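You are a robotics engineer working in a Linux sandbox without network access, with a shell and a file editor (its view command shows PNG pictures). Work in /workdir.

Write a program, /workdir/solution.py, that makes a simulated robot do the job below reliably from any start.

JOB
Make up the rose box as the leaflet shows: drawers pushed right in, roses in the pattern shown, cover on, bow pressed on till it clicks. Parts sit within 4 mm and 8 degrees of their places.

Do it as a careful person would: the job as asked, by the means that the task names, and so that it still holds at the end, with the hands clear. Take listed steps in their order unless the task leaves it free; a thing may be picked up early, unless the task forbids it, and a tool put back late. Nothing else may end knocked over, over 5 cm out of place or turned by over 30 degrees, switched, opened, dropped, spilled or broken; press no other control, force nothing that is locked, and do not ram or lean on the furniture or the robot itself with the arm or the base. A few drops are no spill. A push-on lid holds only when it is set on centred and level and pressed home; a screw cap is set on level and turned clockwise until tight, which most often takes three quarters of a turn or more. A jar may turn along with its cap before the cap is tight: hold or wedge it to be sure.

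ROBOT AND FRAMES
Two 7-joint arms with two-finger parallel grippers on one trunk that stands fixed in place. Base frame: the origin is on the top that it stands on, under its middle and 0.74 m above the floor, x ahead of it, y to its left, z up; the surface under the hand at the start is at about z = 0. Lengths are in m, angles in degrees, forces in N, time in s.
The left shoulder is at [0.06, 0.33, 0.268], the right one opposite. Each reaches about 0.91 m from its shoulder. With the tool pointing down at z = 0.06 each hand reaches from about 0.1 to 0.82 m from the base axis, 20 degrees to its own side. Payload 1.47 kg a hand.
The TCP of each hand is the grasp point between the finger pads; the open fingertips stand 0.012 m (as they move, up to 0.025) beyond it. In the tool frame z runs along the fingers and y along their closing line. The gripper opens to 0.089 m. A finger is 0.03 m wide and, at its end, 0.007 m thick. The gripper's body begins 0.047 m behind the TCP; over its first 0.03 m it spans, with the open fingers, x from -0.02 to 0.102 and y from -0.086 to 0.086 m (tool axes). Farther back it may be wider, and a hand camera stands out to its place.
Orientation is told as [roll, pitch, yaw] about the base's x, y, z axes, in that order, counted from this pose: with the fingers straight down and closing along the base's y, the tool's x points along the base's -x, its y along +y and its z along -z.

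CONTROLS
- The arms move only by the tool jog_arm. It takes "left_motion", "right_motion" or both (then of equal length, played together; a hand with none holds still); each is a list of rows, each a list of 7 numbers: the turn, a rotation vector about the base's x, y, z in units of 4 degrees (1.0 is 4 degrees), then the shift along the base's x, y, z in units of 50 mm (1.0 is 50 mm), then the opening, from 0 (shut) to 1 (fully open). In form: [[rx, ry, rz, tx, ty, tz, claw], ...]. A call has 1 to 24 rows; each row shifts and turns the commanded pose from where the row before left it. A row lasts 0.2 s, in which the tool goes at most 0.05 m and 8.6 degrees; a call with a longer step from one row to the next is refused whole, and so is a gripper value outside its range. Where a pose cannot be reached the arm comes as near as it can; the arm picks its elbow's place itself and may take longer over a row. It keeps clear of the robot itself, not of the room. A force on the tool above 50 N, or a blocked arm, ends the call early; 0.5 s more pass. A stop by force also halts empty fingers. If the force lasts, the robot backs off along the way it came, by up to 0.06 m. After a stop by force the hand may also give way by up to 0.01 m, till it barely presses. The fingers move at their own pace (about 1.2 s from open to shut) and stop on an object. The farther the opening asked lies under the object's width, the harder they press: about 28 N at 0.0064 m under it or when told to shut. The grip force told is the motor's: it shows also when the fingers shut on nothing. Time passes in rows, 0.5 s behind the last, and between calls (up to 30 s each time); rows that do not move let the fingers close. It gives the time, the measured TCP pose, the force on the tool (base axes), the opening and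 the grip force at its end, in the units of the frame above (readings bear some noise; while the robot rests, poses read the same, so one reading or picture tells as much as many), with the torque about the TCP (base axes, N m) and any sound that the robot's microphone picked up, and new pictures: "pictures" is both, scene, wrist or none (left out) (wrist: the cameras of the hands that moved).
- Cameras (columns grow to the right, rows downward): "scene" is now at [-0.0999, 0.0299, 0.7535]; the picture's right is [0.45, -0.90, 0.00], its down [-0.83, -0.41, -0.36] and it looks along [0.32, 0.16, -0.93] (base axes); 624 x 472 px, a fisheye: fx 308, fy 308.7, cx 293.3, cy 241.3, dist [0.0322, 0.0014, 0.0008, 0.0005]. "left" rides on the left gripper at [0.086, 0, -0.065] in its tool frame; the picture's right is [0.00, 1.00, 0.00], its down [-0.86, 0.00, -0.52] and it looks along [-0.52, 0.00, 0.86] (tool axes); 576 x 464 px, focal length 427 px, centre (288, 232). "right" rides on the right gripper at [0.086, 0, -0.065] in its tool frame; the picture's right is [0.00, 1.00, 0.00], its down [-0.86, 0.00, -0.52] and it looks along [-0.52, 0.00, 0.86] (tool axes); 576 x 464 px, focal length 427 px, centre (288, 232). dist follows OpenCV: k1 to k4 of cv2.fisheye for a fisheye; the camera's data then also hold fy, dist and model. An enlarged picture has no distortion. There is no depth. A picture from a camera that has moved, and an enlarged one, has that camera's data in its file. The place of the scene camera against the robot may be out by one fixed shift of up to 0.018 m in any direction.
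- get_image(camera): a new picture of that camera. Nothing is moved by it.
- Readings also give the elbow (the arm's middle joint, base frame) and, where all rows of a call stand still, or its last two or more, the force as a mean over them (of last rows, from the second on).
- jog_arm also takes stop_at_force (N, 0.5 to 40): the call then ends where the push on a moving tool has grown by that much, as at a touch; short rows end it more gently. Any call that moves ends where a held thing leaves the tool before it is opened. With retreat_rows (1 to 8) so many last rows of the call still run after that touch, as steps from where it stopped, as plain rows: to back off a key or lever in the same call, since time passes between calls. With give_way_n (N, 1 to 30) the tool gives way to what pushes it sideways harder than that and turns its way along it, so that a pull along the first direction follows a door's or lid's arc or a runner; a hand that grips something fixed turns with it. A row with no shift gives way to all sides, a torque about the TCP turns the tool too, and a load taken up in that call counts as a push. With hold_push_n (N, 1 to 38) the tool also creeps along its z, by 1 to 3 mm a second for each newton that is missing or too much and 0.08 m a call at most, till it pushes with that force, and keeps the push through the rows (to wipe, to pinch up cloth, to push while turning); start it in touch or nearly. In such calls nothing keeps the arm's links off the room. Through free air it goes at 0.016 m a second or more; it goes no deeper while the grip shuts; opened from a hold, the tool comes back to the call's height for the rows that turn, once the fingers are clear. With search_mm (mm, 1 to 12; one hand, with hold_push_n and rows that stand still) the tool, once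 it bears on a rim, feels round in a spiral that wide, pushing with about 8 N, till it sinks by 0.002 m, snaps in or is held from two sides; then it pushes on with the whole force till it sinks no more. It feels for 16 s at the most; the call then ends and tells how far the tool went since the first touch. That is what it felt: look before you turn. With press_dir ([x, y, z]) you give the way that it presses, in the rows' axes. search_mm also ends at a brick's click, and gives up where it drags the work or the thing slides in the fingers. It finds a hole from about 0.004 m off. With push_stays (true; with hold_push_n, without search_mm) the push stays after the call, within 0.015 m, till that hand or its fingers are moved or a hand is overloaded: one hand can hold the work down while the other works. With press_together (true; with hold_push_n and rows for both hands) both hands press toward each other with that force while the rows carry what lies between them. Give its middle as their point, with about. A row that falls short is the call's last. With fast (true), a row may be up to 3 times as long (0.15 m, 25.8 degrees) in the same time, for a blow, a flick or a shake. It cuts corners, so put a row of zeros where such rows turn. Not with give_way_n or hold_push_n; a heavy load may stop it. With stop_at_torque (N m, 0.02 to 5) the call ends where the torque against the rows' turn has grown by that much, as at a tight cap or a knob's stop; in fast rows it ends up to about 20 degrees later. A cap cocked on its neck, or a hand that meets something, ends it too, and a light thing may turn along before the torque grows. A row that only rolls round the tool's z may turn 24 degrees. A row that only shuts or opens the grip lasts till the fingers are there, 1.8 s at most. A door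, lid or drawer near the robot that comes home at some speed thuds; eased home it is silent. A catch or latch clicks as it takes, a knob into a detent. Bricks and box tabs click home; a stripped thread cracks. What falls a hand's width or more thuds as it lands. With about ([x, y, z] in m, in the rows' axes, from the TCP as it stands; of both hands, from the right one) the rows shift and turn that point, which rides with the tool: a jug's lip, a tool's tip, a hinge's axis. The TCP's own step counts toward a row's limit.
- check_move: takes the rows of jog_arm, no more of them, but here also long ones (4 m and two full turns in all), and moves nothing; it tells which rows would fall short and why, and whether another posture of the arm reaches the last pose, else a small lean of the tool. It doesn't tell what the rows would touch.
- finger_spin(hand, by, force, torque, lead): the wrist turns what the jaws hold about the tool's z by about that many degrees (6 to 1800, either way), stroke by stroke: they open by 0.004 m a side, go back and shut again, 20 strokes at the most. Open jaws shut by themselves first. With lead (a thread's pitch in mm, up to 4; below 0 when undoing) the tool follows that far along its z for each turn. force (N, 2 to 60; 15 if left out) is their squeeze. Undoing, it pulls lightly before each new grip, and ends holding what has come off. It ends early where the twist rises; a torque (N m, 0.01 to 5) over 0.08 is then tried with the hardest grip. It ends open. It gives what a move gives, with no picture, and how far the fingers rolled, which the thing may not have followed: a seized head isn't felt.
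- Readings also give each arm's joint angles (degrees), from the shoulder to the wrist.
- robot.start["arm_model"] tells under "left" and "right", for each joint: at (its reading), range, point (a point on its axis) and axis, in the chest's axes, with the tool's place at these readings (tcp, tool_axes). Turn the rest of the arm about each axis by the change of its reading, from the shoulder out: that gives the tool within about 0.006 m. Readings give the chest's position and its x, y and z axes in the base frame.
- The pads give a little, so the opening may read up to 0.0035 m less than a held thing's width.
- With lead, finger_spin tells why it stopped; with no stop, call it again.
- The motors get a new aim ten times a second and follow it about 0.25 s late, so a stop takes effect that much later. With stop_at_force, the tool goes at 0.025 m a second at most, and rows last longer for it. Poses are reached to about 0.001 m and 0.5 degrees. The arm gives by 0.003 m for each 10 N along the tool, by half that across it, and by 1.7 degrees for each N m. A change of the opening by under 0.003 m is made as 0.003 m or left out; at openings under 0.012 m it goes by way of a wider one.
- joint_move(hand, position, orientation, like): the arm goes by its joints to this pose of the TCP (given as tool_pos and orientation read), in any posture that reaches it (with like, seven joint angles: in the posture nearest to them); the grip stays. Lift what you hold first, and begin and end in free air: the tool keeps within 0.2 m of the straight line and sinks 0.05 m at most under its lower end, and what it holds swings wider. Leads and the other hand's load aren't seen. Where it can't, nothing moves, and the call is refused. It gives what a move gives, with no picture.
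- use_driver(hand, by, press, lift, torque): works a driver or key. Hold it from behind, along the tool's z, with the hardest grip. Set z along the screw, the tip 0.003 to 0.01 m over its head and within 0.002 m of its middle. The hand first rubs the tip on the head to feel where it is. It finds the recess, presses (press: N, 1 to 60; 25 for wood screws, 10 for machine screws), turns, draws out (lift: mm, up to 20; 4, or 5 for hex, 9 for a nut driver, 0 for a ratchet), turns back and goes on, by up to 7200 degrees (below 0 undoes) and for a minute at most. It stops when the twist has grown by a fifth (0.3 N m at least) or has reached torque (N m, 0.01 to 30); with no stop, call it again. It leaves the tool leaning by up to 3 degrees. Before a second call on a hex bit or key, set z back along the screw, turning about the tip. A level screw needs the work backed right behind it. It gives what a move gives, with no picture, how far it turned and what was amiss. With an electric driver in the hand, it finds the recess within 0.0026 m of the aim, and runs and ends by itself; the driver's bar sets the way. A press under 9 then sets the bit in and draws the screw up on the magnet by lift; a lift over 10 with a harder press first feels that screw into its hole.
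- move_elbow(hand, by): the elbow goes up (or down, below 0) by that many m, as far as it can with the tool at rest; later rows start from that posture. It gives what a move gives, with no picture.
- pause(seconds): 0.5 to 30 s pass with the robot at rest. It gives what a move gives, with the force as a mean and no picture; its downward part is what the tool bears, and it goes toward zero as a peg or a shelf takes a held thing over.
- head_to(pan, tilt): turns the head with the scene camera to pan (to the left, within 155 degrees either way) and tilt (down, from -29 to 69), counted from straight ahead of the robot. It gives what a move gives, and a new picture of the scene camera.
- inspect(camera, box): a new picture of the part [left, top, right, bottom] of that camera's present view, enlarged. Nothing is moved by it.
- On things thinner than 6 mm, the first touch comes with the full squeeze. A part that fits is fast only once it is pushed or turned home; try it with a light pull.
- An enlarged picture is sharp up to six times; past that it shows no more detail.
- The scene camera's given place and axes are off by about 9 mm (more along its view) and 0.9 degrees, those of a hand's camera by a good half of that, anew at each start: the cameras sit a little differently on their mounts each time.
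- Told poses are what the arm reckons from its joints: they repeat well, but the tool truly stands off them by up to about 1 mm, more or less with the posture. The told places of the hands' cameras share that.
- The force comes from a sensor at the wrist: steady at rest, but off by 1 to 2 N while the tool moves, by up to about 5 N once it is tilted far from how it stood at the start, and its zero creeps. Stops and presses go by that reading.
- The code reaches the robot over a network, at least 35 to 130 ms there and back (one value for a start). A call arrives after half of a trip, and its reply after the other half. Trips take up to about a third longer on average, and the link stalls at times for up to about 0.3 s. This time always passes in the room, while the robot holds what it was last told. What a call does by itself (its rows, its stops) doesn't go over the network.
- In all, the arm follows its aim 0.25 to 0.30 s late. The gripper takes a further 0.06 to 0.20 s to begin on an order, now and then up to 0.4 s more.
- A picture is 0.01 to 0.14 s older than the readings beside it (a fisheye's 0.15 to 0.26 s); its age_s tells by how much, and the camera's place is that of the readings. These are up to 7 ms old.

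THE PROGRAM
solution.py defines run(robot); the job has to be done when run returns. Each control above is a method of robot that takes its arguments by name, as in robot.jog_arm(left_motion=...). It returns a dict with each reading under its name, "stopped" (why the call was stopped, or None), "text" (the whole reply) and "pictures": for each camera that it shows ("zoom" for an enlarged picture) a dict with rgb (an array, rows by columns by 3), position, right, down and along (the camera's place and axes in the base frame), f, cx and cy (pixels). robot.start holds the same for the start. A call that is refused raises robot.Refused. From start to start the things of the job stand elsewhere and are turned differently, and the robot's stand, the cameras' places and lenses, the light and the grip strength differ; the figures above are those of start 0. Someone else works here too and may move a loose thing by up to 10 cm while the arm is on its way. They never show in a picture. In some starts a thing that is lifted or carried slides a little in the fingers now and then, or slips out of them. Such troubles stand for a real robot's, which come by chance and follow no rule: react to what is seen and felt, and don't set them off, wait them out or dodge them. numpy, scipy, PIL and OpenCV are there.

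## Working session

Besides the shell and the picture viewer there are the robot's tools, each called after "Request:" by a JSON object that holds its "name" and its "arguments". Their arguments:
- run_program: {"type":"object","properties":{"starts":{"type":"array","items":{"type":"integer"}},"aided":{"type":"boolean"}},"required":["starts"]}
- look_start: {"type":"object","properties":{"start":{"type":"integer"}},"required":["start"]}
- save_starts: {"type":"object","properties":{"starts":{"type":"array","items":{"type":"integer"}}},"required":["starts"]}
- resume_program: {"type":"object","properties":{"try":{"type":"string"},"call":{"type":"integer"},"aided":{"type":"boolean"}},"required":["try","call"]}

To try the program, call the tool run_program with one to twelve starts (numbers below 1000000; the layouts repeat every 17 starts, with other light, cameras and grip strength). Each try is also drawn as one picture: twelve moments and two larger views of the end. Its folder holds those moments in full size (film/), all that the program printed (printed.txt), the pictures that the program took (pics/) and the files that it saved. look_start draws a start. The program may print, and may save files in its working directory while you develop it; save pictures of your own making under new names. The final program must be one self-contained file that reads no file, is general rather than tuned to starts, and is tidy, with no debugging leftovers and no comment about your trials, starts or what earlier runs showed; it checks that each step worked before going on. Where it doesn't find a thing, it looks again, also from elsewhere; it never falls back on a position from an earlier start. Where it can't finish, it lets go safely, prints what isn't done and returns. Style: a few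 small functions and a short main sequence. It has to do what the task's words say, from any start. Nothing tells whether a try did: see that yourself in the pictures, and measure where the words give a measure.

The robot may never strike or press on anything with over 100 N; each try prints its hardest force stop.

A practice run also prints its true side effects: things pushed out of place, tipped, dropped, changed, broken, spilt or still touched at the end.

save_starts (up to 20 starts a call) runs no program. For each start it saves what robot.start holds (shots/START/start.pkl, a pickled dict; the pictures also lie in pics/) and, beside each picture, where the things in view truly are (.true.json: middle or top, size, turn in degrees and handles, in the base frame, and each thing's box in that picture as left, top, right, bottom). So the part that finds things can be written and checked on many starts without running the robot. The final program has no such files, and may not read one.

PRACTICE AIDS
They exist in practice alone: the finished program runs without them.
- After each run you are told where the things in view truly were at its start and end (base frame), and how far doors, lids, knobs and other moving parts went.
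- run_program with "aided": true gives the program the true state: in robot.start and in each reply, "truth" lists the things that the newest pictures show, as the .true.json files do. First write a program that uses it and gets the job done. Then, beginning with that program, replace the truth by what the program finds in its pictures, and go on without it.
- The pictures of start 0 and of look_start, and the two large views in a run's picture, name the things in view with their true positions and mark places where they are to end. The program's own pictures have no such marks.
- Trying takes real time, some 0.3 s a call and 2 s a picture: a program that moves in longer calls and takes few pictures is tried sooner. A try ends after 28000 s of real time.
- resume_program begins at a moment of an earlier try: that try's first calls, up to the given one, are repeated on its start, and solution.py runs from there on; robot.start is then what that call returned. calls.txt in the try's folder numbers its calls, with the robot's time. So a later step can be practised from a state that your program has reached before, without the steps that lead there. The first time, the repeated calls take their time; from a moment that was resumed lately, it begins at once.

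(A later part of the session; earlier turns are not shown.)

```bash
cd /workdir && cat src/17_table.py src/20_arm.py
```

```text
# ---------------------------------------------------------------- the table

class Table:
    """What is known of the table: the job's things, the walls, and where anything else stands."""
    CELL = 0.005

    def __init__(self):
        self.things = []
        self.walls = [Block(np.array(way), (2, 2, 2)) for way in ((2.68, 0, 0), (0, 2.45, 0))]  # until they are seen
        self.reserved = []  # room that has to stay free, as things
        self.grid = square(np.array([0.38, 0.22, 0]), 164, self.CELL)
        self.forget_clutter()

    box = property(lambda self: next(iter(self.all("box")), None))

    def all(self, *kinds):
        return [thing for thing in self.things if thing.kind in kinds]

    def update(self, old, new):
        self.things[self.things.index(old)] = new
        return new

    def solids(self, ignore=()):
        return STAND + self.walls + [solid for thing in self.things if thing not in ignore for solid in thing.solids()]

    def floor(self, point):
        """The height of what a thing at this place would lie on."""
        tops = [0.0]
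        for thing in self.all("box", "rack", "cover"):
            half = BODIES[thing.kind][0][1]
            if (abs(thing.local(point)[:2]) < np.add(half[:2], 0.005)).all():
                tops.append(thing.pos[2] + half[2])
        return max(tops)

    def find_walls(self, view):
        """A wall stands where the table's colour gives way to the wall's, behind or to a side."""
        self.walls = []
        wall = view.sample("wall", self.grid)
        xs, ys = self.grid[:, 0, 0], self.grid[0, :, 1]
        beside = wall[(xs > 0.4) & (xs < 0.7)].T
        for strips, places, way in ((wall, xs, (1, 0, 0)), (beside, ys, (0, 1, 0)), (beside[::-1], -ys[::-1], (0, -1, 0))):
            rises = ndimage.correlate1d(strips, np.repeat([-1, 1], 6) / 6, axis=0)
            rise = np.sort(rises, axis=1)[:, -40:].mean(1) * (places > (0.62 if way[0] else 0.42))
            if rise.max() > 0.45:
                self.walls.append(Block((places[rise.argmax()] + 1.97) * np.array(way), (2, 2, 2)))

    def forget_clutter(self):
        self.known, self.clutter = np.zeros((2, *self.grid.shape[:2]), bool)
        self.to_clutter = self.to_unknown = np.ones(self.known.shape)

    def map_clutter(self, view):
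        """Notes what the view shows on the table besides the job's things, where that is not yet known."""
        view = view.without(self.things, 0.014)
        fresh = (view.sample("seen", self.grid) > 0.99) & ~self.known
        marks = (view.sample("other", self.grid) > 0.5) & (clearance(np.insert(self.grid, 3, 0.02, -1), self.walls) > 0)
        self.known |= fresh
        self.clutter |= ndimage.binary_opening(ndimage.binary_closing(marks & fresh, np.ones((3, 3))), np.ones((3, 3)))
        for thing in self.things:
            self.known |= clearance(np.insert(self.grid + thing.pos[2] * UP, 3, 0.018, -1), thing.solids()) < 0
        self.to_clutter = ndimage.distance_transform_edt(~self.clutter) * self.CELL
        unknown = ndimage.binary_opening(~self.known, np.ones((5, 5))) | (self.grid[..., 0] < -0.03)
        self.to_unknown = ndimage.distance_transform_edt(~unknown) * self.CELL

    def room(self, balls, distances):
        cells = np.moveaxis((balls[..., :2] - self.grid[0, 0, :2]) / self.CELL, -1, 0)
        return ndimage.map_coordinates(distances, cells, order=1, mode="nearest") - balls[..., 3]

    def clutter_cost(self, balls):
        """A cost for coming low over other things, whose height is not known."""
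        depth = (0.005 - self.room(balls, self.to_clutter)).clip(0)
        return min(6.0, 60 * (depth * ramp(balls[:, 2] - balls[:, 3], 0.15, 0.06)).sum())

    def free_room(self, balls, ignore=()):
        """How much bare table there is round each of some rows of balls; what wasn't seen counts in part."""
        solids = self.solids(ignore) + [solid for thing in self.reserved for solid in thing.solids()]
        return np.min([clearance(balls, solids), self.room(balls, self.to_clutter),
                       (self.room(balls, self.to_unknown) + 0.01).clip(0.005)], axis=(0, -1))


# ---------------------------------------------------------------- arms

@dataclass(eq=False)
class Move:
    """A way to do a step: the arm travels to the first pose and jogs through the others."""
    arm: "Arm"
    poses: list
    cost: float = 0.0
    gap: float = FULL_GAP
    held: Thing = None  # what the hand holds, in its tool axes
    postures: np.ndarray = None


def hand_with(gap, held):
    return np.r_[hand_balls(gap), held.balls()] if held else hand_balls(gap)


def closeness(move, solids):
    """A cost for bringing the hand, and what it holds on the way to the last pose, near to things."""
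    hands = [hand_with(move.gap, move.held)] * max(len(move.poses) - 1, 1) + [hand_balls(move.gap)]
    balls = np.concatenate([placed(hand, *pose) for hand, pose in zip(hands, move.poses)])
    gaps = np.minimum(clearance(balls, solids), balls[:, 2] - balls[:, 3] + 0.003)
    return 25 * (0.008 - gaps).clip(0).sum() + 300 * (-gaps).clip(0).sum() + move.arm.table.clutter_cost(balls)


def ranked(moves, ignore=()):
    """Those of the moves that can be made, the cheapest first in closeness to things and in posture."""
    moves = [move for move in moves if all(norm(pos - SHOULDER[move.arm.side]) < 0.88 for pos, _ in move.poses)]
    solids = moves[0].arm.table.solids(ignore) if moves else []
    for move in moves:
        move.cost += closeness(move, solids) + 0.1 * (1 - move.arm.axes[:, 0] @ move.poses[0][1][:, 0])
    waiting, ready = sorted((move for move in moves if move.cost < WORST_COST), key=lambda move: move.cost), []
    while waiting or ready:
        if waiting and not (ready and ready[0].cost < waiting[0].cost + 0.6):
            move = waiting.pop(0)
            move.cost += move.arm.choose_postures(move, solids)
            ready = sorted(ready + [move] * int(move.cost < WORST_COST), key=lambda move: move.cost)
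        else:
            yield ready.pop(0)


def best_move(moves, ignore=()):
    return next(ranked(moves, ignore), None)


class Arm:
    """One arm with its hand and its camera."""

    def __init__(self, side, robot, readings, table):
        self.side, self.robot, self.readings, self.table = side, robot, readings, table
        self.other = None
        self.asked_gap, self.held = FULL_GAP, None
        self.home, self.resting = None, False
        self.camera = Camera()

    pos = property(lambda self: np.array(self.readings[self.side + "_tool_pos"]))
    axes = property(lambda self: turn("xyz", *self.readings[self.side + "_orientation"]) @ tool_axes(0))
    joints = property(lambda self: np.array(self.readings[self.side + "_joint angles"]))
    gap = property(lambda self: self.readings[self.side + "_finger_gap"])
    load = property(lambda self: self.held.carried(self.pos, self.axes))

    def call(self, control, **arguments):
        """Uses a control; tells why it was stopped, if it was."""
        self.readings.update(getattr(self.robot, control)(**arguments))
        self.resting = False
        for arm in (self, self.other):
            if arm.held and arm.gap < arm.asked_gap + 0.0018:
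                kind, arm.held = arm.held.kind, None
                raise Trouble(f"the {arm.side} hand has lost hold of the {kind}")
        return self.readings["stopped"]

    def jog(self, pos=None, axes=None, step=0.03, rows=1, **options):
        """Goes straight to a pose; tells why it was stopped, if it was."""
        shift = np.zeros(3) if pos is None else pos - self.pos
        spin = np.zeros(3) if axes is None else Rotation.from_matrix(axes @ self.axes.T).as_rotvec(degrees=True)
        count = int(np.ceil(max(rows, norm(shift) / step, norm(spin) / 6)))
        row = [float(v) for v in (*spin / count / 4, *shift / count / 0.05, self.asked_gap / FULL_GAP)]
        for done in range(0, count, 24):
            stopped = self.call("jog_arm", **{self.side + "_motion": [row] * min(24, count - done)}, **options)
            if stopped:
                return stopped
        return None

    def go(self, pos, axes=None, step=0.03):
        """Goes straight to a pose through free air."""
        if self.jog(pos, axes, step) or norm(self.pos - pos) > 0.005:
            raise Trouble(f"the {self.side} arm was held up")

    def feel(self, pos, axes=None, force=3.0, step=0.005):
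        """Goes slowly toward a pose; tells whether it touched something on the way."""
        return bool(self.jog(pos, axes, step, stop_at_force=force))

    def set_gap(self, gap):
        """Asks the fingers for a gap and gives the one that they reach."""
        if abs(gap - self.asked_gap) > 1e-4:
            self.asked_gap = gap
            self.jog()
        return self.gap

    def lowest(self):
        """The height of the fingers' lowest point."""
        balls = placed(hand_balls(self.gap), self.pos, self.axes)
        return (balls[:, 2] - balls[:, 3]).min()

    def release(self, gap):
        thing, self.held = self.load, None
        self.set_gap(gap)
        return thing

    def hide_in(self, view):
        """Marks the arm and what it holds as not seen."""
        own = view.camera is self.camera
        model = hand_balls(self.gap)
        hand = placed(model, self.pos, self.axes)
        chain = np.r_[[[*SHOULDER[self.side][:2], 0, 0.06]], arm_balls(self.side, self.joints)[0], hand[[4, 3, 0]]]
        for link in range(3 if own else len(chain) - 1):
            view.hide(chain[link:link + 2])
        for side in (-1, 1):
            view.hide(hand[(side * model[:, 1] > 0) & (model[:, 0] < 0.05) & (model[:, 2] > -0.06)])
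        if self.held and not (own and (self.held.is_rose or self.held.kind == "cover")):
            view.hide(self.load.balls() + [0, 0, 0, 0.004])

    def view(self):
        view = View(self.camera, self.robot.get_image(camera=self.side)["pictures"][self.side])
        hide_robot(view, (self, self.other))
        return view

    def balls(self, joints):
        hand = placed(hand_with(self.gap, self.held), *forward(self.side, joints)[2:])
        return np.r_[arm_balls(self.side, joints)[0], hand[0]]

    def link_gaps(self, joints, solids, other_joints):
        """For rows of joint angles: the least room between the links and the room or the robot."""
        links = arm_balls(self.side, joints)
        hand = hand_balls(FULL_GAP)
        hand = placed(hand[hand[:, 3] > 0.02], *forward(self.side, joints)[2:])
        return np.min([clearance(links[:, 2:], solids).min(1), (links[:, 2:, 2] - links[:, 2:, 3]).min(1) - 0.03,
                       ball_gaps(np.concatenate([links, hand], 1), self.other.balls(other_joints)) - 0.02,
                       ball_gaps(hand, links[:, :3]) + 0.01,
                       ball_gaps(links[:, 5:], links[:, :2]) + 0.02], axis=0)

    def posture_cost(self, joints, solids):
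        gaps = self.link_gaps(joints, solids, self.other.home.postures[0] if self.other.home else self.other.joints)
        limit = np.minimum(joints - JOINT_RANGE[0], JOINT_RANGE[1] - joints).min(1)
        elbow = forward(self.side, joints)[0]
        return (np.where(gaps < 0, np.inf, 25 * (0.04 - gaps).clip(0)) + 0.12 * (15 - limit).clip(0)
                + 4 * (0.57 - elbow[:, 2]) + 0.004 * abs(joints[:, [2, 4]]).sum(1) + 0.04 * (55 - joints[:, 3]).clip(0))

    def choose_postures(self, move, solids):
        """Ranks the postures to begin a move in, and gives the cost of the best.

        In a jog the robot picks the posture itself, taken here as the nearest one, there and back.
        """
        stops = []
        for pose in move.poses[::-1]:
            choices = inverse(self.side, *pose)
            if not len(choices):
                return np.inf
            stops.insert(0, (choices, self.posture_cost(choices, solids)))
        first, cost = joints, _ = stops[0]
        for choices, costs in stops[1:] + stops[-2::-1]:
            steps = norm(joints[:, None] - choices[None])
            cost = np.maximum(cost, costs[steps.argmin(1)] + 0.03 * (steps.min(1) - 60).clip(0))
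            joints = choices[steps.argmin(1)]
        cost = cost + 0.001 * abs(first - self.joints).sum(1)
        order = np.argsort(cost)
        move.postures = first[order[cost[order] < cost.min() + 1]][:40:3]
        return cost.min()

    def margins(self, joints):
        """For rows of joint angles: by how much the hand and the links keep more than their distance from things."""
        solids = self.table.solids()
        hand = placed(hand_with(self.gap, self.held), *forward(self.side, joints)[2:])
        return np.array([clearance(hand, solids).min(1) - 0.02, hand[..., 2].min(1) - 0.13,
                         self.link_gaps(joints, solids, self.other.joints) - 0.01])

    def way_is_clear(self, start, end):
        """Whether a move by the joints stays near the straight line, and no nearer to things than at its ends."""
        joints = np.linspace(start, end, 17)
        pos = forward(self.side, joints)[2]
        off_line = norm(pos[:, None] - np.linspace(pos[0], pos[-1], 17)).min(1).max()
        if off_line > 0.18 or pos[:, 2].min() < pos[[0, -1], 2].min() - 0.04:
            return False
        margins = self.margins(joints)
        return (margins.min(1) > margins[:, [0, -1]].min(1).clip(None, 0) - 0.004).all()

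    def swing(self, joints, pos, axes):
        """A move by the joints; tells whether the robot made it."""
        orientation = Rotation.from_matrix(axes @ tool_axes(0)).as_euler("xyz", degrees=True)
        try:
            if self.call("joint_move", hand=self.side, position=pos.tolist(),
                         orientation=orientation.tolist(), like=joints.tolist()):
                raise Trouble(f"the {self.side} arm was held up")
        except self.robot.Refused:
            return False
        return True

    def detours(self, goal):
        """Postures by way of which the goal can be reached: one above it, then high ones."""
        pos, axes = (part[0] for part in forward(self.side, goal)[2:])
        above = inverse(self.side, pos + 0.1 * UP, axes)
        vias = list(above[np.argsort(abs(above - goal).max(1))[:1]])
        turns = [heading(place - SHOULDER[self.side]) * JOINT_SIGN[self.side][0] for place in (self.pos, pos)]
        for (lean, bend), base, roll in product(((-15, 110), (5, 75)), (np.mean(turns), *turns, 0), (self.joints[6], goal[6])):
            vias.append(np.array([base, lean, 0, bend, 0, 180 - lean - bend, roll]))
        return (via for via in vias if abs(via - self.joints).max() > 5 and self.margins(via).min() > 0
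                and self.way_is_clear(via, goal) and self.way_is_clear(self.joints, via))

    def travel(self, move):
        """Takes the arm through free air to the first pose of a move; tells whether it got there."""
        for _ in range(3):
            direct = (goal for goal in move.postures if self.way_is_clear(self.joints, goal))
            if any(self.swing(goal, *move.poses[0]) for goal in islice(direct, 2)):
                return True
            vias = (via for goal in move.postures[::3] for via in self.detours(goal))
            if not any(self.swing(via, *(part[0] for part in forward(self.side, via)[2:])) for via in islice(vias, 3)):
                self.rise(min(self.pos[2] + 0.06, 0.3))
        return False

    def rise(self, height):
        if self.pos[2] < height - 0.002:
            self.feel(at_height(self.pos, height), force=15)

    def choose_home(self):
        """Picks a place to rest: high, to the arm's own side and away from the box."""
        outward = -JOINT_SIGN[self.side][0]
        options = []
        for angle, spin in product(range(-15, 91, 15), (45, 90)):
            pos = at_height(SHOULDER[self.side], 0.41) + turn("Z", outward * angle) @ [0.41, 0, 0]
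            near = max(0, 0.6 - norm(pos[:2] - self.table.box.pos[:2])) if self.table.box else 0
            cost = 8 * near + abs(angle - (0 if self.side == "left" else 30)) / 60
            options.append(Move(self, [(pos, tool_axes(outward * (angle + spin)))], cost, self.gap, self.held))
        self.home, self.resting = best_move(options) or self.home, False

    def rest(self):
        if not self.resting and not self.travel(self.home):
            raise Trouble(f"the {self.side} arm finds no way to its rest")
        self.resting = True


def hide_robot(view, arms):
    for arm in arms:
        arm.hide_in(view)
    for solid in STAND[:3]:
        view.hide(solid.corners())


def begin(moves, ignore=()):
    """Takes an arm to the first pose of the best move that it finds a way to; gives that move, or None."""
    for move in islice(ranked(moves, ignore), 4):
        move.arm.other.rest()
        if move.arm.travel(move):
            return move
    return None


def aimed(axes, target, distance, slant=CAMERA_TILT):
    """The tool's pose in which its camera sees the target, at that slant to the fingers."""
    return target - axes @ (CAMERA_PLACE + distance * turn("Y", -slant)[:, 2]), axes


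def look_moves(arms, target, distance, elevations=(88, 72, 59), yaws=range(0, 360, 30)):
    """Moves that point a free hand's camera at a target."""
    for arm, elevation, yaw in product(arms, elevations, yaws):
        if not arm.held:
            pose = aimed(tool_axes(yaw, elevation - 90 + CAMERA_TILT), target, distance)
            yield Move(arm, [pose], 0.03 * abs(elevation - elevations[0]) + 0.3 * arm.resting)


def look(moves):
    """The picture from the best of some moves, or None if none can be made."""
    move = begin(moves)
    return move and move.arm.view()
```

```bash
cd /workdir && cat src/30_survey.py src/40_handling.py
```

```text
# ---------------------------------------------------------------- looking over the table

class Bench:
    """The robot with its two arms and its scene camera, and what it knows of the table."""

    def __init__(self, robot):
        self.robot, self.table, self.camera = robot, Table(), Camera()
        readings = dict(robot.start)
        self.arms = [Arm(side, robot, readings, self.table) for side in ("right", "left")]
        self.arms[0].other, self.arms[1].other = self.arms[::-1]
        self.calibrated = False
        self.box_place = None  # where the box stood before it was shifted

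    free_arms = property(lambda self: [arm for arm in self.arms if not arm.held])

    def rest(self):
        for arm in sorted(self.arms, key=lambda arm: arm.pos[2]):
            arm.choose_home()
            arm.rest()

    def scene(self):
        """The table from above, joined from three enlarged pictures of the scene camera."""
        picture = self.robot.head_to(pan=10, tilt=58)["pictures"]["scene"]
        view, tiles = View(Camera(), picture), []
        for y in (-0.28, 0.14, 0.58):
            ray = unit([0.36, y, 0] - view.eye) @ view.axes
            middle = view.centre + view.focal * np.arccos(ray[2]) * unit(ray[:2])
            box = np.r_[(middle - 145).clip(0), np.minimum(middle + 145, np.subtract(picture["rgb"].shape[1::-1], 1))]
            tiles.append(self.robot.inspect(camera="scene", box=box.astype(int).tolist())["pictures"]["zoom"])
        view = View(self.camera, flatten(tiles))
        hide_robot(view, self.arms)
        return view


def side_looks(arms, box, side):
    """Moves that show the box's top and its front (side 1) or its back (side -1)."""
    yaws = box.yaw + 90 * side + np.array([0, 15, -15, 30, -30])
    return look_moves(arms, box.place([0, -0.03 * side, 0.05]), 0.27, (52, 45), yaws)


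def learn_box(bench):
    """Calibrates both hands' cameras on the holes of the box, and finds on which side its slots are."""
    table, evidence = bench.table, 0.0
    for arm in bench.arms:
        sightings = []
        for side in (0, 1, -1, 2):
            box = table.box
            if side in (1, -1):
                view = look(side_looks([arm], box, side))
            elif len(sightings) < 3:
                yaws = heading(arm.axes[:, 0]) + np.arange(-120, 121, 30) if side else range(0, 360, 30)
                view = look(look_moves([arm], box.place([0, 0, FOAM_Z]), 0.25, (59, 50) if side else (88, 72), yaws))
            else:
                break
            box = view and refine([view], box, 0.12)
            holes = find_holes(view, box) if box else {}
            if len(holes) >= 6:
                sightings.append((view, list(holes), view.pixels(np.array(list(holes.values())))))
                box = table.update(table.box, calibrate(arm.camera, sightings, box))
            if box and box.score > 0.25:
                evidence += slot_evidence(view, box) - slot_evidence(view, box.turned(180))
    if evidence == 0:
        raise Trouble("the box and its slots are not to be seen")
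    table.update(table.box, table.box.turned(0 if evidence > 0 else 180))
    bench.calibrated = True


def locate_box(bench, scene):
    """Finds the box, and moves the scene camera's view to where the hands' cameras see it."""
    table = bench.table
    box = replace(table.box or Thing("box", MIDDLE), pos=MIDDLE)
    table.things = [refine([scene], find(scene, box, 0.6, range(-90, 90, 3))[0])]
    rough = table.box
    table.things += find(scene, Thing("leaflet", MIDDLE), 0.6, range(-20, 21, 4))
    if not bench.calibrated:
        table.find_walls(scene)
        bench.rest()
        learn_box(bench)
    else:
        track_box(table, look(look_moves(bench.arms, rough.place([0, 0, FOAM_Z]), 0.28)))
    scene.camera.mount[3:6] += (table.box.pos - rough.pos) @ scene.told_axes
    table.things[1:] = find(scene, Thing("leaflet", MIDDLE), 0.6, range(-20, 21, 4))


def track_box(table, view, least=0.15):
    """Follows the box in a hand's picture; gives it, with the holes that show empty."""
    box = view and refine([view], table.box, 0.12)
    if not box or box.score < least:
        raise Trouble("the box is not where it was")
    holes = find_holes(view, box)
    return table.update(table.box, fit_to_holes(box, holes) if holes else box), holes


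def sweep(bench, views, most):
    """Adds hands' pictures of those parts of the table that none of the views shows."""
    table = bench.table
    grid = table.grid + 0.03 * UP
    unseen = (clearance(np.insert(grid, 3, 0.015, -1), table.solids()) > 0) & (abs(grid[..., 0] - 0.28) < 0.3)
    unseen &= np.min([norm(grid[..., :2] - shoulder[:2]) for shoulder in SHOULDER.values()], axis=0) < 0.7
    unseen &= norm(grid - table.box.pos) < 0.62
    for view in views:
        unseen &= view.sample("seen", grid) < 0.5
    for _ in range(most):
        patches = ndimage.binary_opening(unseen, np.ones((7, 7)))
        if not patches.any():
            return
        spot = grid[patches][ndimage.gaussian_filter(patches * 1.0, 14)[patches].argmax()]
        view = look(move for distance in (0.38, 0.3) for move in look_moves(bench.arms, spot, distance, (80, 65)))
        unseen &= norm(grid - spot) > 0.06
        if view:
            views.append(view)
            unseen &= ndimage.minimum_filter(view.sample("seen", grid), 5) < 0.5


def guesses_in(view, kind, table):
    """Where things of a kind may be in a view of the table."""
    middle = at_height(view.onto(view.eye + view.axes[:, 2], 0), 0) if view.picture["along"][2] > -1 else MIDDLE
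    reach = 0.62 if middle is MIDDLE else 0.3
    if kind in COLOURS:
        return search([view], rose_poses(kind, middle, 0, 30), reach, 0.003, 7)
    if kind == "cover":
        pegs = search([view], [Thing("peg", middle)], reach, 0.002, 3)
        return [find(view, Thing(kind, at_height(peg.pos, 0)), 0.012, range(-90, 90, 2))[0] for peg in pegs]
    yaws = {"drawer": range(-180, 180, 10), "rack": range(-90, 90, 4), "bow": [0]}[kind]
    return find(view, Thing(kind, middle), reach, yaws, 3)


def sight(table, views, thing):
    """A thing as some close views show it, or None if it isn't there."""
    if thing.is_rose:
        seen = refine_rose(views, thing, table.floor)
    else:
        seen = refine(views, thing)
    if thing.kind == "cover":
        peg = refine(views, Thing("peg", seen.pos), 0.006)
        seen.pos = peg.pos if peg.score > 0.3 else seen.pos
    return seen if seen.score > LEAST_SCORE[thing.kind] else None


def examine(bench, views, guess):
    """Checks a guess in hands' pictures from close by, and takes such pictures where they are lacking."""
    middle = guess.pos if guess.is_rose else guess.pos + 0.03 * UP
    radius, distance = {"cover": (0.07, 0.3), "rack": (0.07, 0.32)}.get(guess.kind, (0.035, 0.25))
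    close = [view for view in views if norm(view.eye - middle) < distance + 0.09 and view.shows(middle, radius)
             and unit(view.eye - middle)[2] > 0.78]
    for needed in range(1, 3 if guess.is_rose and bench.table.floor(middle) != RACK_Z else 2):
        if len(close) < needed:
            yaws = heading(close[0].eye - middle) + np.arange(-90, 91, 30) if close else range(0, 360, 30)
            view = look(look_moves(bench.arms, middle, distance, (62, 72) if close else (88, 72, 59), yaws))
            close += [view] * bool(view)
            views += [view] * bool(view)
        close.sort(key=lambda view: norm(view.eye - middle))
        guess = close and sight(bench.table, close[:needed], guess)
        if not guess:
            return None
    return guess


def gather(bench, views, kind, count):
    """Puts up to so many things of a kind on the table's list, trying the likeliest places first."""
    table = bench.table
    guesses = [guess for view in views for guess in guesses_in(view, kind, table)]
    tried = []
    for guess in sorted(guesses, key=lambda guess: -guess.score):
        if len(table.all(kind)) >= count or len(tried) >= count + 3 or guess.score < 0.7 * LEAST_SCORE[kind]:
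            break
        if is_new(table, guess) and all(norm(guess.pos - place) > 0.03 for place in tried):
            thing = examine(bench, views, guess)
            tried.append(guess.pos)
            if thing and is_new(table, thing):
                table.things.append(thing)


def is_new(table, thing):
    """Whether a thing could be at its place, given what is already known to be on the table."""
    kinds = COLOURS if thing.is_rose else [thing.kind]
    known = [other for other in table.things + table.box.contents() if other.kind in kinds]
    if any(norm((other.pos - thing.pos)[:2]) < 0.03 for other in known):
        return False
    leaflet = table.all("leaflet")[0].local(thing.pos)
    behind = leaflet[0] > 0.025 and abs(leaflet[1]) < 0.2
    return not behind and clearance(np.r_[thing.pos, 0], STAND + table.walls) > 0 and thing.pos[0] > -0.05


def wanted(bench):
    """How many things of each kind should be loose on the table."""
    counts = Counter(["rack"] + [SEATS[number][0] for number in bench.table.box.open_seats(range(len(SEATS)))])
    counts.subtract(arm.held.kind for arm in bench.arms if arm.held)
    return {kind: counts[kind] for kind in ("rack", "cover", "drawer", "bow", "purple", "red", "white")}


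def survey(bench):
    """Finds everything anew: first from above, then with the hands' cameras."""
    table, first = bench.table, not bench.calibrated
    bench.rest()
    scene = bench.scene()
    locate_box(bench, scene)
    views, more = [scene], []
    sweep(bench, views, 4)
    for thorough in (False, True):
        for kind, count in wanted(bench).items():
            if thorough and len(table.all(kind)) < count and not more:
                more = views[1:]
                sweep(bench, more, 10)
                views = [scene] + more
            if len(table.all(kind)) < count:
                gather(bench, views, kind, count)
    align(scene, table.things)
    if first:
        table.find_walls(scene)
    table.forget_clutter()
    for view in views:
        table.map_clutter(view)


# ---------------------------------------------------------------- taking and putting down

@dataclass
class Grip:
    """How things of a kind are held."""
    point: tuple  # between the fingers' ends, in the thing's axes
    depth: float  # of that point beyond the TCP
    wide: float  # the gap that clears the thing
    tight: float  # the gap that is asked for to hold it
    width: tuple  # least and most of the gap that holds it
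    lift: float  # the height that frees it from where it stands
    spins: range  # turns about its own z that leave it the same


GRIPS = {
    "drawer": Grip((0, -0.033, 0.017), 0.016, 0.071, 0.044, (0.05, 0.06), 0.05, range(1)),
    "cover": Grip((0, 0, 0.064), 0.018, 0.04, 0.004, (0.008, 0.018), 0.07, range(0, 360, 180)),
    "bow": Grip((0, 0, 0.019), 0.018, 0.045, 0.008, (0.013, 0.032), 0.04, range(0, 360, 30)),
    **dict.fromkeys(COLOURS, Grip((0, 0, 0), 0.02, 0.047, 0.0266, (0.0288, 0.039), 0.055, range(0, 360, 15))),
}


def lean(axes):
    return np.degrees(np.arccos(np.clip(-axes[2, 2], -1, 1)))


def grip_pose(thing, axes):
    grip = GRIPS[thing.kind]
    return thing.place(grip.point) - grip.depth * axes[:, 2], axes


def holds(thing):
    """The ways in which a thing can lie in the hand, each with a cost; the cheapest first."""
    if thing.is_rose:
        nods = (0, -15, 15, -30, 30) if thing.tilt < 10 else range(-150, 151, 10)
        angles = [(0.02 * abs(nod) + 0.6 * (nod > 0), 0, nod) for nod in nods]
    else:
        yaws = {"drawer": (90, -90), "cover": range(0, 180, 30), "bow": [0]}[thing.kind]
        nods = (0, 12, -12, 24, -24) if thing.kind == "drawer" else (0, 14, -14)
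        angles = [(0.06 * abs(nod), yaw, nod) for nod, yaw in product(nods, yaws)]
    model = Thing(thing.kind, np.zeros(3))
    return [(cost, model.seen_from(*grip_pose(model, tool_axes(yaw, nod)))) for cost, yaw, nod in sorted(angles)]


def tool_pose(held, goal):
    """Where the tool is when what it holds is at a goal."""
    axes = goal.axes @ held.axes.T
    return goal.pos - axes @ held.pos, axes


def tool_poses(held, goal):
    """The same for each spin that leaves the thing as it is, as far as the fingers point down and lie level."""
    poses = (tool_pose(held, replace(goal, axes=goal.axes @ turn("Z", spin))) for spin in GRIPS[goal.kind].spins)
    return [(pos, axes) for pos, axes in poses if lean(axes) < 68 and abs(axes[2, 1]) < 0.2]


def take_moves(arm, held, thing):
    grip = GRIPS[thing.kind]
    target, distance = {"cover": (thing.pos + 0.05 * UP, 0.3), "drawer": (thing.pos + 0.02 * UP, 0.22)}.get(
        thing.kind, (thing.place(grip.point), 0.2))
    return [Move(arm, [aimed(axes, target, distance), (pos + 0.04 * UP, axes), (pos, axes)],
                 0.03 * max(lean(axes) - 45, 0), grip.wide) for pos, axes in tool_poses(held, thing)]


def put_moves(arm, held, goal):
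    grip = GRIPS[goal.kind]
    return [Move(arm, [(pos + (grip.lift + 0.04) * UP, axes), (pos + 0.012 * UP, axes), (pos, axes)], 0, grip.wide, held)
            for pos, axes in tool_poses(held, goal)]


@dataclass
class Plan:
    """An arm takes a thing so that it lies in the hand in a way that suits a goal."""
    cost: float
    arm: Arm
    thing: Thing
    held: Thing
    goal: object


def plans(arms, thing, goals, moves_to, ignore=()):
    """Plans to take a thing to one of the goals, where moves_to(arm, held, goal) are the moves that put it there."""
    ignore = [thing, *ignore]
    for (cost, held), arm in product(holds(thing), sorted(arms, key=lambda arm: norm(thing.pos - SHOULDER[arm.side]))):
        taking = best_move(take_moves(arm, held, thing), ignore) if any(moves_to(arm, held, goal) for goal in goals) else None
        for goal in goals if taking else ():
            putting = best_move(moves_to(arm, held, goal), ignore)
            if putting:
                yield Plan(cost + taking.cost + putting.cost, arm, thing, held, goal)


def good_plan(options, enough=2.2):
    """The first of the plans that is cheap enough, a bar that drops with each one; else the cheapest, or None."""
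    best = None
    for count, option in enumerate(options):
        best = option if best is None or option.cost < best.cost else best
        if best.cost < enough + 0.3 * count:
            break
    return best


def hover(plan):
    """Brings the open fingers just above a thing, looking twice on the way; gives the thing as it is seen."""
    arm, thing, table = plan.arm, plan.thing, plan.arm.table
    move = begin(take_moves(arm, plan.held, thing), [thing])
    arm.set_gap(FULL_GAP)
    seen = move and sight(table, [arm.view()], thing)
    if seen and seen.kind == thing.kind and norm((seen.pos - thing.pos)[:2]) < 0.015:
        swivel = wrap(seen.yaw - thing.yaw, 180) * (thing.kind == "drawer" or 10 < thing.tilt < 150)
        pos, axes = grip_pose(seen, turn("Z", swivel) @ move.poses[-1][1])
        arm.go(pos + 0.04 * UP, axes)
        close = search([arm.view()], [replace(seen, kind="peg") if seen.kind == "cover" else seen], 0.02, 0.0012)[0]
        _say('hover', _err(seen), (close.pos - seen.pos).round(4), round(close.score, 2))
        if close.score > 0.2 and norm(close.pos - seen.pos) < 0.008:
            return table.update(thing, replace(seen, pos=(seen.pos + close.pos) / 2))
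    raise Trouble(f"a {NAMES[thing.kind]} is not where it was")


def take(plan):
    """Takes a thing and lifts it; tells if it did, as the thing may turn out to lie otherwise."""
    arm, grip, thing = plan.arm, GRIPS[plan.thing.kind], hover(plan)
    pos, axes = grip_pose(thing, arm.axes)
    if thing.axes[:, 2] @ plan.thing.axes[:, 2] < 0.9:
        arm.go(arm.pos + 0.05 * UP)
        return False
    arm.set_gap(grip.wide)
    if arm.feel(pos, axes, force=4) and arm.pos[2] > pos[2] + 0.004:
        raise Trouble(f"the fingers met something above a {NAMES[thing.kind]}")
    if not grip.width[0] < arm.set_gap(grip.tight) < grip.width[1]:
        arm.set_gap(grip.wide)
        raise Trouble(f"the fingers missed a {NAMES[thing.kind]}")
    arm.table.things.remove(thing)
    arm.held = thing.seen_from(arm.pos, arm.axes)
    if thing.kind == "drawer":
        arm.held.axes = plan.held.axes
    arm.held.pos[1] -= arm.held.place(grip.point)[1]
    arm.go(arm.pos + grip.lift * UP, step=0.012)
    arm.go(arm.pos + 0.04 * UP)
    return True


def put_down(arm, goal):
    """Sets what the hand holds on the table."""
    move = begin(put_moves(arm, arm.held, goal))
    if not move:
        raise Trouble(f"there is no way to put the {NAMES[goal.kind]} down")
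    pos, axes = move.poses[-1]
    if arm.feel(pos - 0.004 * UP, axes) and arm.pos[2] > pos[2] + 0.012:
        raise Trouble(f"the place for the {NAMES[goal.kind]} is not free")
    arm.release(GRIPS[goal.kind].wide)
    arm.table.things.append(goal)
    arm.go(arm.pos + 0.09 * UP, step=0.015)


def spots(table, thing, near):
    """Poses for a thing on bare table, well apart from each other; roomy ones near a point first."""
    if thing.is_rose:
        models = [Thing(thing.kind, 0.019 * UP, turn("ZY", way, 80)) for way in range(0, 360, 45)]
    else:
        yaws = {"drawer": range(0, 360, 45), "cover": (0, 45, 90, 135, thing.yaw), "bow": [0]}[thing.kind]
        models = [Thing(thing.kind, np.zeros(3)).turned(yaw) for yaw in yaws]
    places = lattice((0.25, 0.6), 0.02) + [0.36, 0.05, 0]
    options = []
    for model in models:
        room = table.free_room(placed(model.balls(), places, np.eye(3)), [thing])
        costs = 4 * norm(places - near) + 50 * (0.04 - room).clip(0)
        options += [(cost, model.moved(place)) for cost, place in zip(costs[room > 0.008], places[room > 0.008])]
    given = []
    for _, spot in sorted(options, key=lambda option: option[0]):
        if all(norm(spot.pos - other.pos) > 0.07 or abs(spot.axes - other.axes).max() > 0.9 for other in given):
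            given.append(spot)
            yield spot


def set_aside(bench, thing, arms):
    """Moves a thing to a bare spot from which it can be taken to its seat; tells if there was one."""
    def onward(spot):
        return next(plans(bench.arms, spot, seats, seat_moves, bench.table.things[2:] * (spot.kind == "drawer") + [thing]), None)

    seats = [number for number in bench.table.box.open_seats(range(len(SEATS))) if SEATS[number][0] == thing.kind][:1]
    for spot in islice(spots(bench.table, thing, at_height(thing.pos + bench.table.box.pos, 0) / 2), 24):
        plan = good_plan(plans(arms, thing, [spot], put_moves))
        if plan and (bench.table.reserved or onward(spot)):
            if take(plan):
                put_down(plan.arm, spot)
            return True
    return False


def unload(arm):
    """Puts what the hand holds on a bare spot."""
    thing = arm.load
    for spot in islice(spots(arm.table, thing, at_height(arm.table.box.pos, 0)), 40):
        if best_move(put_moves(arm, arm.held, spot)):
            return put_down(arm, spot)
    raise Trouble(f"there is no room to put the {NAMES[thing.kind]} down")
```

```bash
cd /workdir && cat src/50_fitting.py src/60_room.py src/90_main.py
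```

```text
# ---------------------------------------------------------------- fitting the parts

LANE, LET_GO = 0.107, 0.041  # how far out of its seat a drawer is set down, and let go


def seat_moves(arm, held, seat):
    """Moves that show the box to the hand's camera and then bring the held part to its seat."""
    box, moves = arm.table.box, []
    part, out = box.seat(seat), -box.axes[:, 1]
    for pos, axes in tool_poses(held, part):
        upright = tool_axes(heading(-axes[:, 0]))
        if part.kind == "drawer":
            sighting = aimed(upright, box.place([SEATS[seat][1][0], 0, FOAM_Z]), 0.3, 20)
            way = [pos + LANE * out + 0.08 * UP, pos + LANE * out, pos + LET_GO * out]
        elif part.is_rose:
            sighting, way = aimed(upright, box.place(HOLES[seat]), 0.21, 18), [pos + 0.04 * UP, pos]
        elif part.kind == "cover":
            sighting, way = aimed(axes, box.place([0, 0, FOAM_Z]), 0.3, 20), [pos + 0.07 * UP, pos]
        else:
            sighting, way = aimed(upright, part.pos + 0.02 * UP, 0.2, 14), [pos + 0.04 * UP, pos]
        if lean(axes) < 47:
            moves.append(Move(arm, [sighting] + [(place, axes) for place in way], 0,
                              0.042 if part.is_rose else GRIPS[part.kind].wide, held))
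    return moves


def look_at_box(table, arms, yaws=range(0, 360, 30)):
    return track_box(table, look(look_moves(arms, table.box.place([0, 0, FOAM_Z]), 0.25, yaws=yaws)))[0]


def check_box(arm, view):
    """The box as it is known, if a picture that is half hidden by a large part shows it still there."""
    box = arm.table.box
    seen = refine([view], Thing("veiled box", box.pos, box.axes) if arm.held.kind == "cover" else box, 0.12)
    off = norm(seen.place(HOLES) - box.place(HOLES)).mean()
    _say('check_box', round(off, 4), round(seen.score, 2))
    if off > 0.006:
        arm.table.update(box, replace(box, pos=seen.pos, axes=seen.axes))
        raise Trouble("the box is not where it was")
    return box


def fit_drawer(arm, seat, axes):
    """Slides the held drawer half way into its slot, and pushes it home by its knob."""
    box = check_box(arm, arm.view())
    home, axes = tool_pose(arm.held, box.seat(seat))
    out = -box.axes[:, 1]
    arm.go(home + LANE * out + 0.08 * UP, axes)
    arm.feel(home + LANE * out - 0.012 * UP, axes)
    level = (arm.pos[2] + 0.004 - home[2]) * UP
    if not -0.008 < level[2] < 0.006:
        raise Trouble("the drawer does not come down on the table")
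    arm.go(home + LANE * out + level, axes)
    _say('before', arm.readings[arm.side + '_ft_force'], level)
    arm.feel(home + 0.09 * out + level, axes, force=8)
    arm.jog(rows=3)
    _say('entered', arm.readings[arm.side + '_ft_force'])
    if arm.feel(home + LET_GO * out + level, axes, force=8):
        raise Trouble("the drawer jams")
    drawer = arm.release(0.067)
    arm.table.things.append(drawer)
    arm.feel(arm.pos + 0.06 * out + 0.002 * UP, force=6)
    arm.set_gap(0)
    knob = box.seat(seat).place([0, -DRAWER_HALF[1] - KNOB, 0])
    push = at_height(knob + 0.012 * out, 0.012) - 0.022 * axes[:, 2]
    arm.feel(push, axes, force=10, step=0.004)
    reached = arm.pos + 0.022 * axes[:, 2]
    arm.go(arm.pos + 0.02 * out, step=0.01)
    arm.go(arm.pos + 0.13 * UP)
    arm.set_gap(FULL_GAP)
    box = look_at_box(arm.table, [arm])
    _say('pushed to', box.local(reached)[1] + BOX_HALF[1])
    arm.table.things.remove(drawer)


def aim_rose(arm, tip, axes):
    """Notes where the held rose's stem ends, and gives the tool's axes, near these, that stand it upright."""
    stem = unit(arm.held.pos - tip)
    arm.held = replace(arm.held, pos=tip + HEAD_TO_TIP * stem,
                       axes=Rotation.align_vectors(stem, arm.held.axes[:, 2])[0].as_matrix() @ arm.held.axes)
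    spin = Rotation.align_vectors(UP, axes @ stem)[0].as_rotvec()
    return Rotation.from_rotvec(spin * ramp(np.degrees(norm(spin)), 3, 8)).as_matrix() @ axes


def plant_rose(arm, seat, axes):
    """Sticks the held rose into its hole; where its stem meets the foam, the height tells how to aim better."""
    table, sighting = arm.table, (arm.pos, arm.axes)
    view = arm.view()
    known = table.box
    box, holes = track_box(table, view)
    if norm(box.pos - known.pos) > 0.015:
        raise Trouble("the box has been moved")
    hole = at_height(holes.get(seat, box.place(HOLES[seat])), FOAM_Z)
    seen = find_stem_tip(view, arm.load)
    tip = (seen - arm.pos) @ arm.axes if seen is not None else arm.held.place([0, 0, -HEAD_TO_TIP])
    _say('tip', (tip * 1000).round(1), (arm.held.place([0, 0, -HEAD_TO_TIP]) * 1000).round(1), seen is not None, seat in holes, len(holes), _held(arm))
    axes = aim_rose(arm, tip, axes)
    for offset in ((0, 0), (0, 0), (-3, 0), (3, 0), (0, 3), (0, -3)):
        above = hole - axes @ (tip + np.r_[offset, 0] / 1000)
        arm.go(above + 0.012 * UP, axes)
        arm.feel(above - (STEM + 0.004) * UP, axes)
        depth = above[2] - arm.pos[2]
        _say('depth', round(depth, 4), arm.readings[arm.side + '_ft_force'])
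        if depth > 0.015:
            break
        ray = tip - CAMERA_PLACE
        tip = tip + ray * np.clip(depth - 0.001, -0.01, 0.01) / (axes @ ray)[2]
        arm.go(arm.pos + (0.01 + max(depth, 0)) * UP)
    else:
        raise Trouble("a rose does not find its hole")
    arm.release(0.042)
    arm.go(arm.pos + 0.04 * UP, step=0.01)
    arm.go(*sighting)
    rose = refine_rose([arm.view()], box.seat(seat), table.floor)
    _say('planted', _err(rose), (rose.pos - box.seat(seat).pos).round(4))
    if rose.tilt > 10 or norm(rose.pos - box.seat(seat).pos) > 0.012 or rose.score < 0.3:
        raise Trouble("a rose does not stand in its hole")


def nest_cover(arm, goal, corner):
    """Lowers one corner of the held cover beside the foam, draws it against the foam, and lets the rest down."""
    signs = np.r_[corner, 0]
    point = signs * np.r_[FOAM_HALF, 0]

    def pose(out, height, tilt):
        axes = goal.axes @ turn("XY", -3.2 * tilt * signs[1], 2.5 * tilt * signs[0])
        place = goal.place(point + out * signs) + height * UP - axes @ point
        return tool_pose(arm.held, replace(goal, pos=place, axes=axes))

    for step in ((0.003, 0.014, 1), (0.003, 0.002, 1), (-0.004, 0.002, 1), (-0.003, 0.003, 0), (-0.003, -0.005, 0)):
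        touched = arm.feel(*pose(*step), force=5, step=0.004)
        _say('nest', step, touched, (arm.pos - pose(*step)[0]).round(4))
    return goal.moved(-0.003 * goal.axes @ signs)


def put_cover(arm, seat, axes):
    """Puts the held cover on, and feels with the open fingers whether its top is as low as it should be."""
    view, grip = arm.view(), GRIPS["cover"]
    box = check_box(arm, view)
    guesses = [arm.load.turned(angle).moved(-sag * UP) for angle, sag in product(np.arange(-8, 8.1, 0.5), (0, 0.003, 0.006))]
    seen = search([view], guesses, 0.001, 0.0012)[0]
    _say('cover in hand', _err(seen), _err(arm.load), _held(arm))
    if seen.score > 0.06:
        arm.held = seen.seen_from(arm.pos, arm.axes)
    goal = max((box.seat(seat), box.seat(seat).turned(180)), key=lambda goal: goal.axes[:, 0] @ arm.load.axes[:, 0])
    arm.go(*tool_pose(arm.held, goal.moved(0.06 * UP)))
    for corner in ((1, 1), (-1, -1), (1, -1)):
        goal = nest_cover(arm, goal, corner)
        cover = arm.release(grip.wide)
        arm.feel(arm.pos - 0.016 * UP, force=5)
        top = arm.lowest()
        _say('cover top', round(top, 4))
        if top < goal.pos[2] + COVER_Z + 0.002:
            arm.table.update(box, box.moved(goal.pos - box.seat(seat).pos))
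            return arm.go(arm.pos + 0.09 * UP, step=0.015)
        arm.go(arm.pos + 0.004 * UP)
        arm.set_gap(grip.tight)
        arm.held = replace(cover, pos=at_height(cover.pos, top - COVER_Z)).seen_from(arm.pos, arm.axes)
        arm.feel(arm.pos + 0.015 * UP, force=10)
    raise Trouble("the cover does not go down")


def put_bow(arm, seat, axes):
    box = arm.table.box
    peg = refine([arm.view()], Thing("peg", box.seat(14).pos), 0.02)
    _say('peg', (peg.pos - box.seat(14).pos).round(4), peg.score)
    pos = at_height(peg.pos, box.seat(seat).pos[2]) - axes @ arm.held.pos
    arm.go(pos + 0.03 * UP, axes)
    arm.feel(pos - 0.004 * UP, axes)
    _say('bow', (arm.pos - pos).round(4), arm.readings[arm.side + '_ft_force'])
    arm.jog(rows=6, hold_push_n=25, search_mm=4)
    _say('bow', (arm.pos - pos).round(4), arm.readings[arm.side + '_ft_force'])
    arm.release(GRIPS["bow"].wide)
    arm.go(arm.pos + 0.08 * UP, step=0.015)


FITTERS = {"drawer": fit_drawer, "cover": put_cover, "bow": put_bow, **dict.fromkeys(COLOURS, plant_rose)}


# ---------------------------------------------------------------- room for the drawers

def lanes(box):
    """The room that the drawers need in front of the empty slots."""
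    return [Thing("lane", box.place([SEATS[seat][1][0], -BOX_HALF[1] - 0.064, 0]), box.axes)
            for seat in box.open_seats(STAGES["drawers"])]


def drag_moves(arms, box, shift):
    """Moves that set open fingers on the foam and slide the box along the table."""
    top = box.place([0, 0, FOAM_Z + finger_reach(FULL_GAP)])
    return [Move(arm, [(place, tool_axes(yaw)) for place in (top + 0.09 * UP, top, top + shift)])
            for arm, yaw in product(arms, range(0, 360, 30))]


def drag_box(table, arms, goal):
    """Slides the box to a place."""
    for _ in range(3):
        box = look_at_box(table, arms)
        shift = goal - box.pos
        move = norm(shift) > 0.008 and begin(drag_moves(arms, box, shift), [box])
        if not move:
            return
        arm, (top, axes) = move.arm, move.poses[1]
        arm.set_gap(FULL_GAP)
        arm.go(top + 0.02 * UP, axes)
        if not arm.feel(top - 0.008 * UP) or arm.pos[2] > top[2] + 0.008:
            raise Trouble("the fingers miss the top of the box")
        arm.jog(rows=4, hold_push_n=10)
        arm.jog(arm.pos + shift * (1 + 0.004 / norm(shift)), step=0.006, hold_push_n=10)
        table.update(box, box.moved(shift))
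        arm.go(at_height(arm.pos, top[2] + 0.09))


def clearings(table):
    """Shifts of the box, each with a cost and with the loose things that are then in the way; the cheapest first."""
    box, shifts = table.box, lattice((0.18, 0.18), 0.015)
    front = placed(np.vstack([lane.balls() for lane in lanes(box)]), shifts, np.eye(3))
    body = placed(box.balls()[::2], shifts[:, None] * np.linspace(0.25, 1, 4)[:, None], np.eye(3))
    body, moved = body.reshape(len(shifts), -1, 4), norm(shifts) > 0.001
    costs = 12 * norm(shifts) + 1.0 * moved
    loose = [thing for thing in table.things if thing.kind in NAMES and table.floor(thing.pos) != RACK_Z]
    for balls, counts in ((front, True), (body, moved)):
        costs += np.where(counts & (table.free_room(balls, loose + [box]) < 0.002), np.inf, 0)
    blocks = np.zeros((len(shifts), len(loose)), bool)
    for i, thing in enumerate(loose):
        near = clearance(np.r_[thing.balls()], box.solids()).min()
        blocks[:, i] = moved & (clearance(body, thing.solids()).min(1) < min(0.015, near))
        blocks[:, i] |= (thing.kind != "drawer") & (clearance(front, thing.solids()).min(1) < 0.012)
        costs += blocks[:, i] * {"cover": 3.0, "drawer": 1.5, "bow": 1.5}.get(thing.kind, 2.0)
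    for i in np.argsort(costs)[:np.isfinite(costs).sum()]:
        yield costs[i], shifts[i], [thing for thing, blocking in zip(loose, blocks[i]) if blocking]


def drawer_cost(arm, shift, blockers):
    """What it costs an arm to fit the drawers once the box is shifted and some things are out of the way."""
    table, box = arm.table, arm.table.box
    drawers, moves = table.all("drawer"), []
    if norm(shift) > 0.001:
        moves.append(best_move(drag_moves([arm], box, shift), blockers + [box]))
    shifted = table.update(box, box.moved(shift))
    for seat in box.open_seats(STAGES["drawers"]):
        options = [replace(move, cost=cost) for cost, held in holds(Thing("drawer", MIDDLE))
                   for move in seat_moves(arm, held, seat)]
        moves.append(all(moves) and best_move(options, blockers + drawers))
    table.update(shifted, box)
    far = sum(norm((drawer.pos - SHOULDER[arm.side])[:2]) > 0.72 for drawer in drawers)
    return sum(move.cost - 1 for move in moves) + 2 * far if all(moves) else np.inf


def make_room(bench):
    """Shifts the box, and takes things out of the way, so that the drawers can go in."""
    table, best, tried = bench.table, None, []
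    table.reserved = []
    for cost, shift, blockers in clearings(table):
        if len(tried) > 30 or (best and best[0] < cost + 1):
            break
        if all(norm(shift - other) > 0.025 for other in tried):
            tried.append(shift)
            for arm in bench.free_arms:
                total = cost + drawer_cost(arm, shift, blockers)
                best = (total, shift, blockers, arm) if total < (best[0] if best else np.inf) else best
    if not best:
        raise Trouble("there is no room for the drawers to go in")
    _, shift, blockers, worker = best
    _say('room', round(best[0], 1), shift.round(3), _fmt(blockers), worker.side, len(tried))
    box = table.box
    table.reserved = [box.moved(share * shift) for share in (0, 0.5, 1)] + lanes(box.moved(shift))
    for thing in sorted(blockers, key=lambda thing: thing.kind not in ("drawer", "bow")):
        lifting = worker.other in bench.free_arms and good_plan(plans([worker.other], thing, [thing], put_moves))
        if thing.is_rose and lifting or not set_aside(bench, thing, bench.free_arms):
            if not (lifting and take(lifting)):
                raise Trouble(f"the {NAMES[thing.kind]} can't be got out of the way")
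    if norm(shift) > 0.001:
        bench.box_place = box.pos if bench.box_place is None else bench.box_place
        drag_box(table, [worker], box.pos + shift)


def restore_room(bench):
    """Slides the box back to where it stood, if the way is free."""
    table = bench.table
    table.reserved = []
    if bench.box_place is not None:
        shift = bench.box_place - table.box.pos
        way = placed(table.box.balls(), shift * np.linspace(0.25, 1, 4)[:, None], np.eye(3))
        free = np.cumprod(clearance(way, table.solids([table.box])).min(1) > 0.002).sum() / 4
        if free * norm(shift) > 0.025:
            drag_box(table, bench.free_arms, table.box.pos + free * shift)
        bench.box_place = None


# ---------------------------------------------------------------- the job

def seats_for(thing, seats):
    return [seat for seat in seats if SEATS[seat][0] == thing.kind]


def fit(arm, seats):
    """Fits the part that an arm holds into one of the seats; tells if the arm could get there."""
    for seat in seats_for(arm.held, seats):
        move = begin(seat_moves(arm, arm.held, seat))
        if move:
            FITTERS[arm.held.kind](arm, seat, move.poses[-1][1])
            arm.table.box.filled.add(seat)
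            return True
    return False


def fetch(bench, seats):
    """Takes a part for one of the seats, the most awkward first, or else moves one to a better place."""
    table = bench.table
    parts = [thing for thing in table.things if seats_for(thing, seats)]
    parts.sort(key=lambda part: (part.tilt < 10, table.floor(part.pos) == RACK_Z, norm(part.pos - table.box.pos)))
    if not parts:
        raise Trouble(f"no {NAMES[SEATS[seats[0]][0]]} is to be seen")
    for part in parts:
        plan = good_plan(plans(bench.free_arms, part, seats_for(part, seats), seat_moves))
        if plan:
            _say('plan', _err(part), plan.arm.side, plan.goal, round(plan.cost, 1), round(lean(plan.held.axes * -1)))
            if part.kind in ("drawer", "cover"):
                look_at_box(table, [plan.arm])
            if take(plan) and not fit(plan.arm, [plan.goal]):
                unload(plan.arm)
            return
    if not any(set_aside(bench, part, bench.free_arms) for part in parts):
        raise Trouble(f"the {NAMES[parts[0].kind]} is out of reach")


def complete(bench, seats):
    """Fills the seats of one stage."""
    for _ in range(3 * len(seats) + 2):
        empty = bench.table.box.open_seats(seats)
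        if not empty:
            return
        holding = [arm for arm in bench.arms if arm.held]
        if not any(fit(arm, empty) for arm in holding):
            for arm in holding:
                if seats_for(arm.held, empty) or not bench.table.reserved:
                    unload(arm)
            fetch(bench, empty)
    raise Trouble("a part does not go to its seat")


def assemble(bench):
    survey(bench)
    if lanes(bench.table.box):
        make_room(bench)
        complete(bench, STAGES["drawers"])
    restore_room(bench)
    for seats in STAGES.values():
        complete(bench, seats)


def back_off(bench):
    for arm in bench.arms:
        arm.rise(0.2)


def run(robot):
    bench = Bench(robot)
    for _ in range(2):
        try:
            back_off(bench)
            assemble(bench)
            break
        except Trouble as trouble:
            print(f"Looking again: {trouble}.")
    back_off(bench)
    bench.rest()
```

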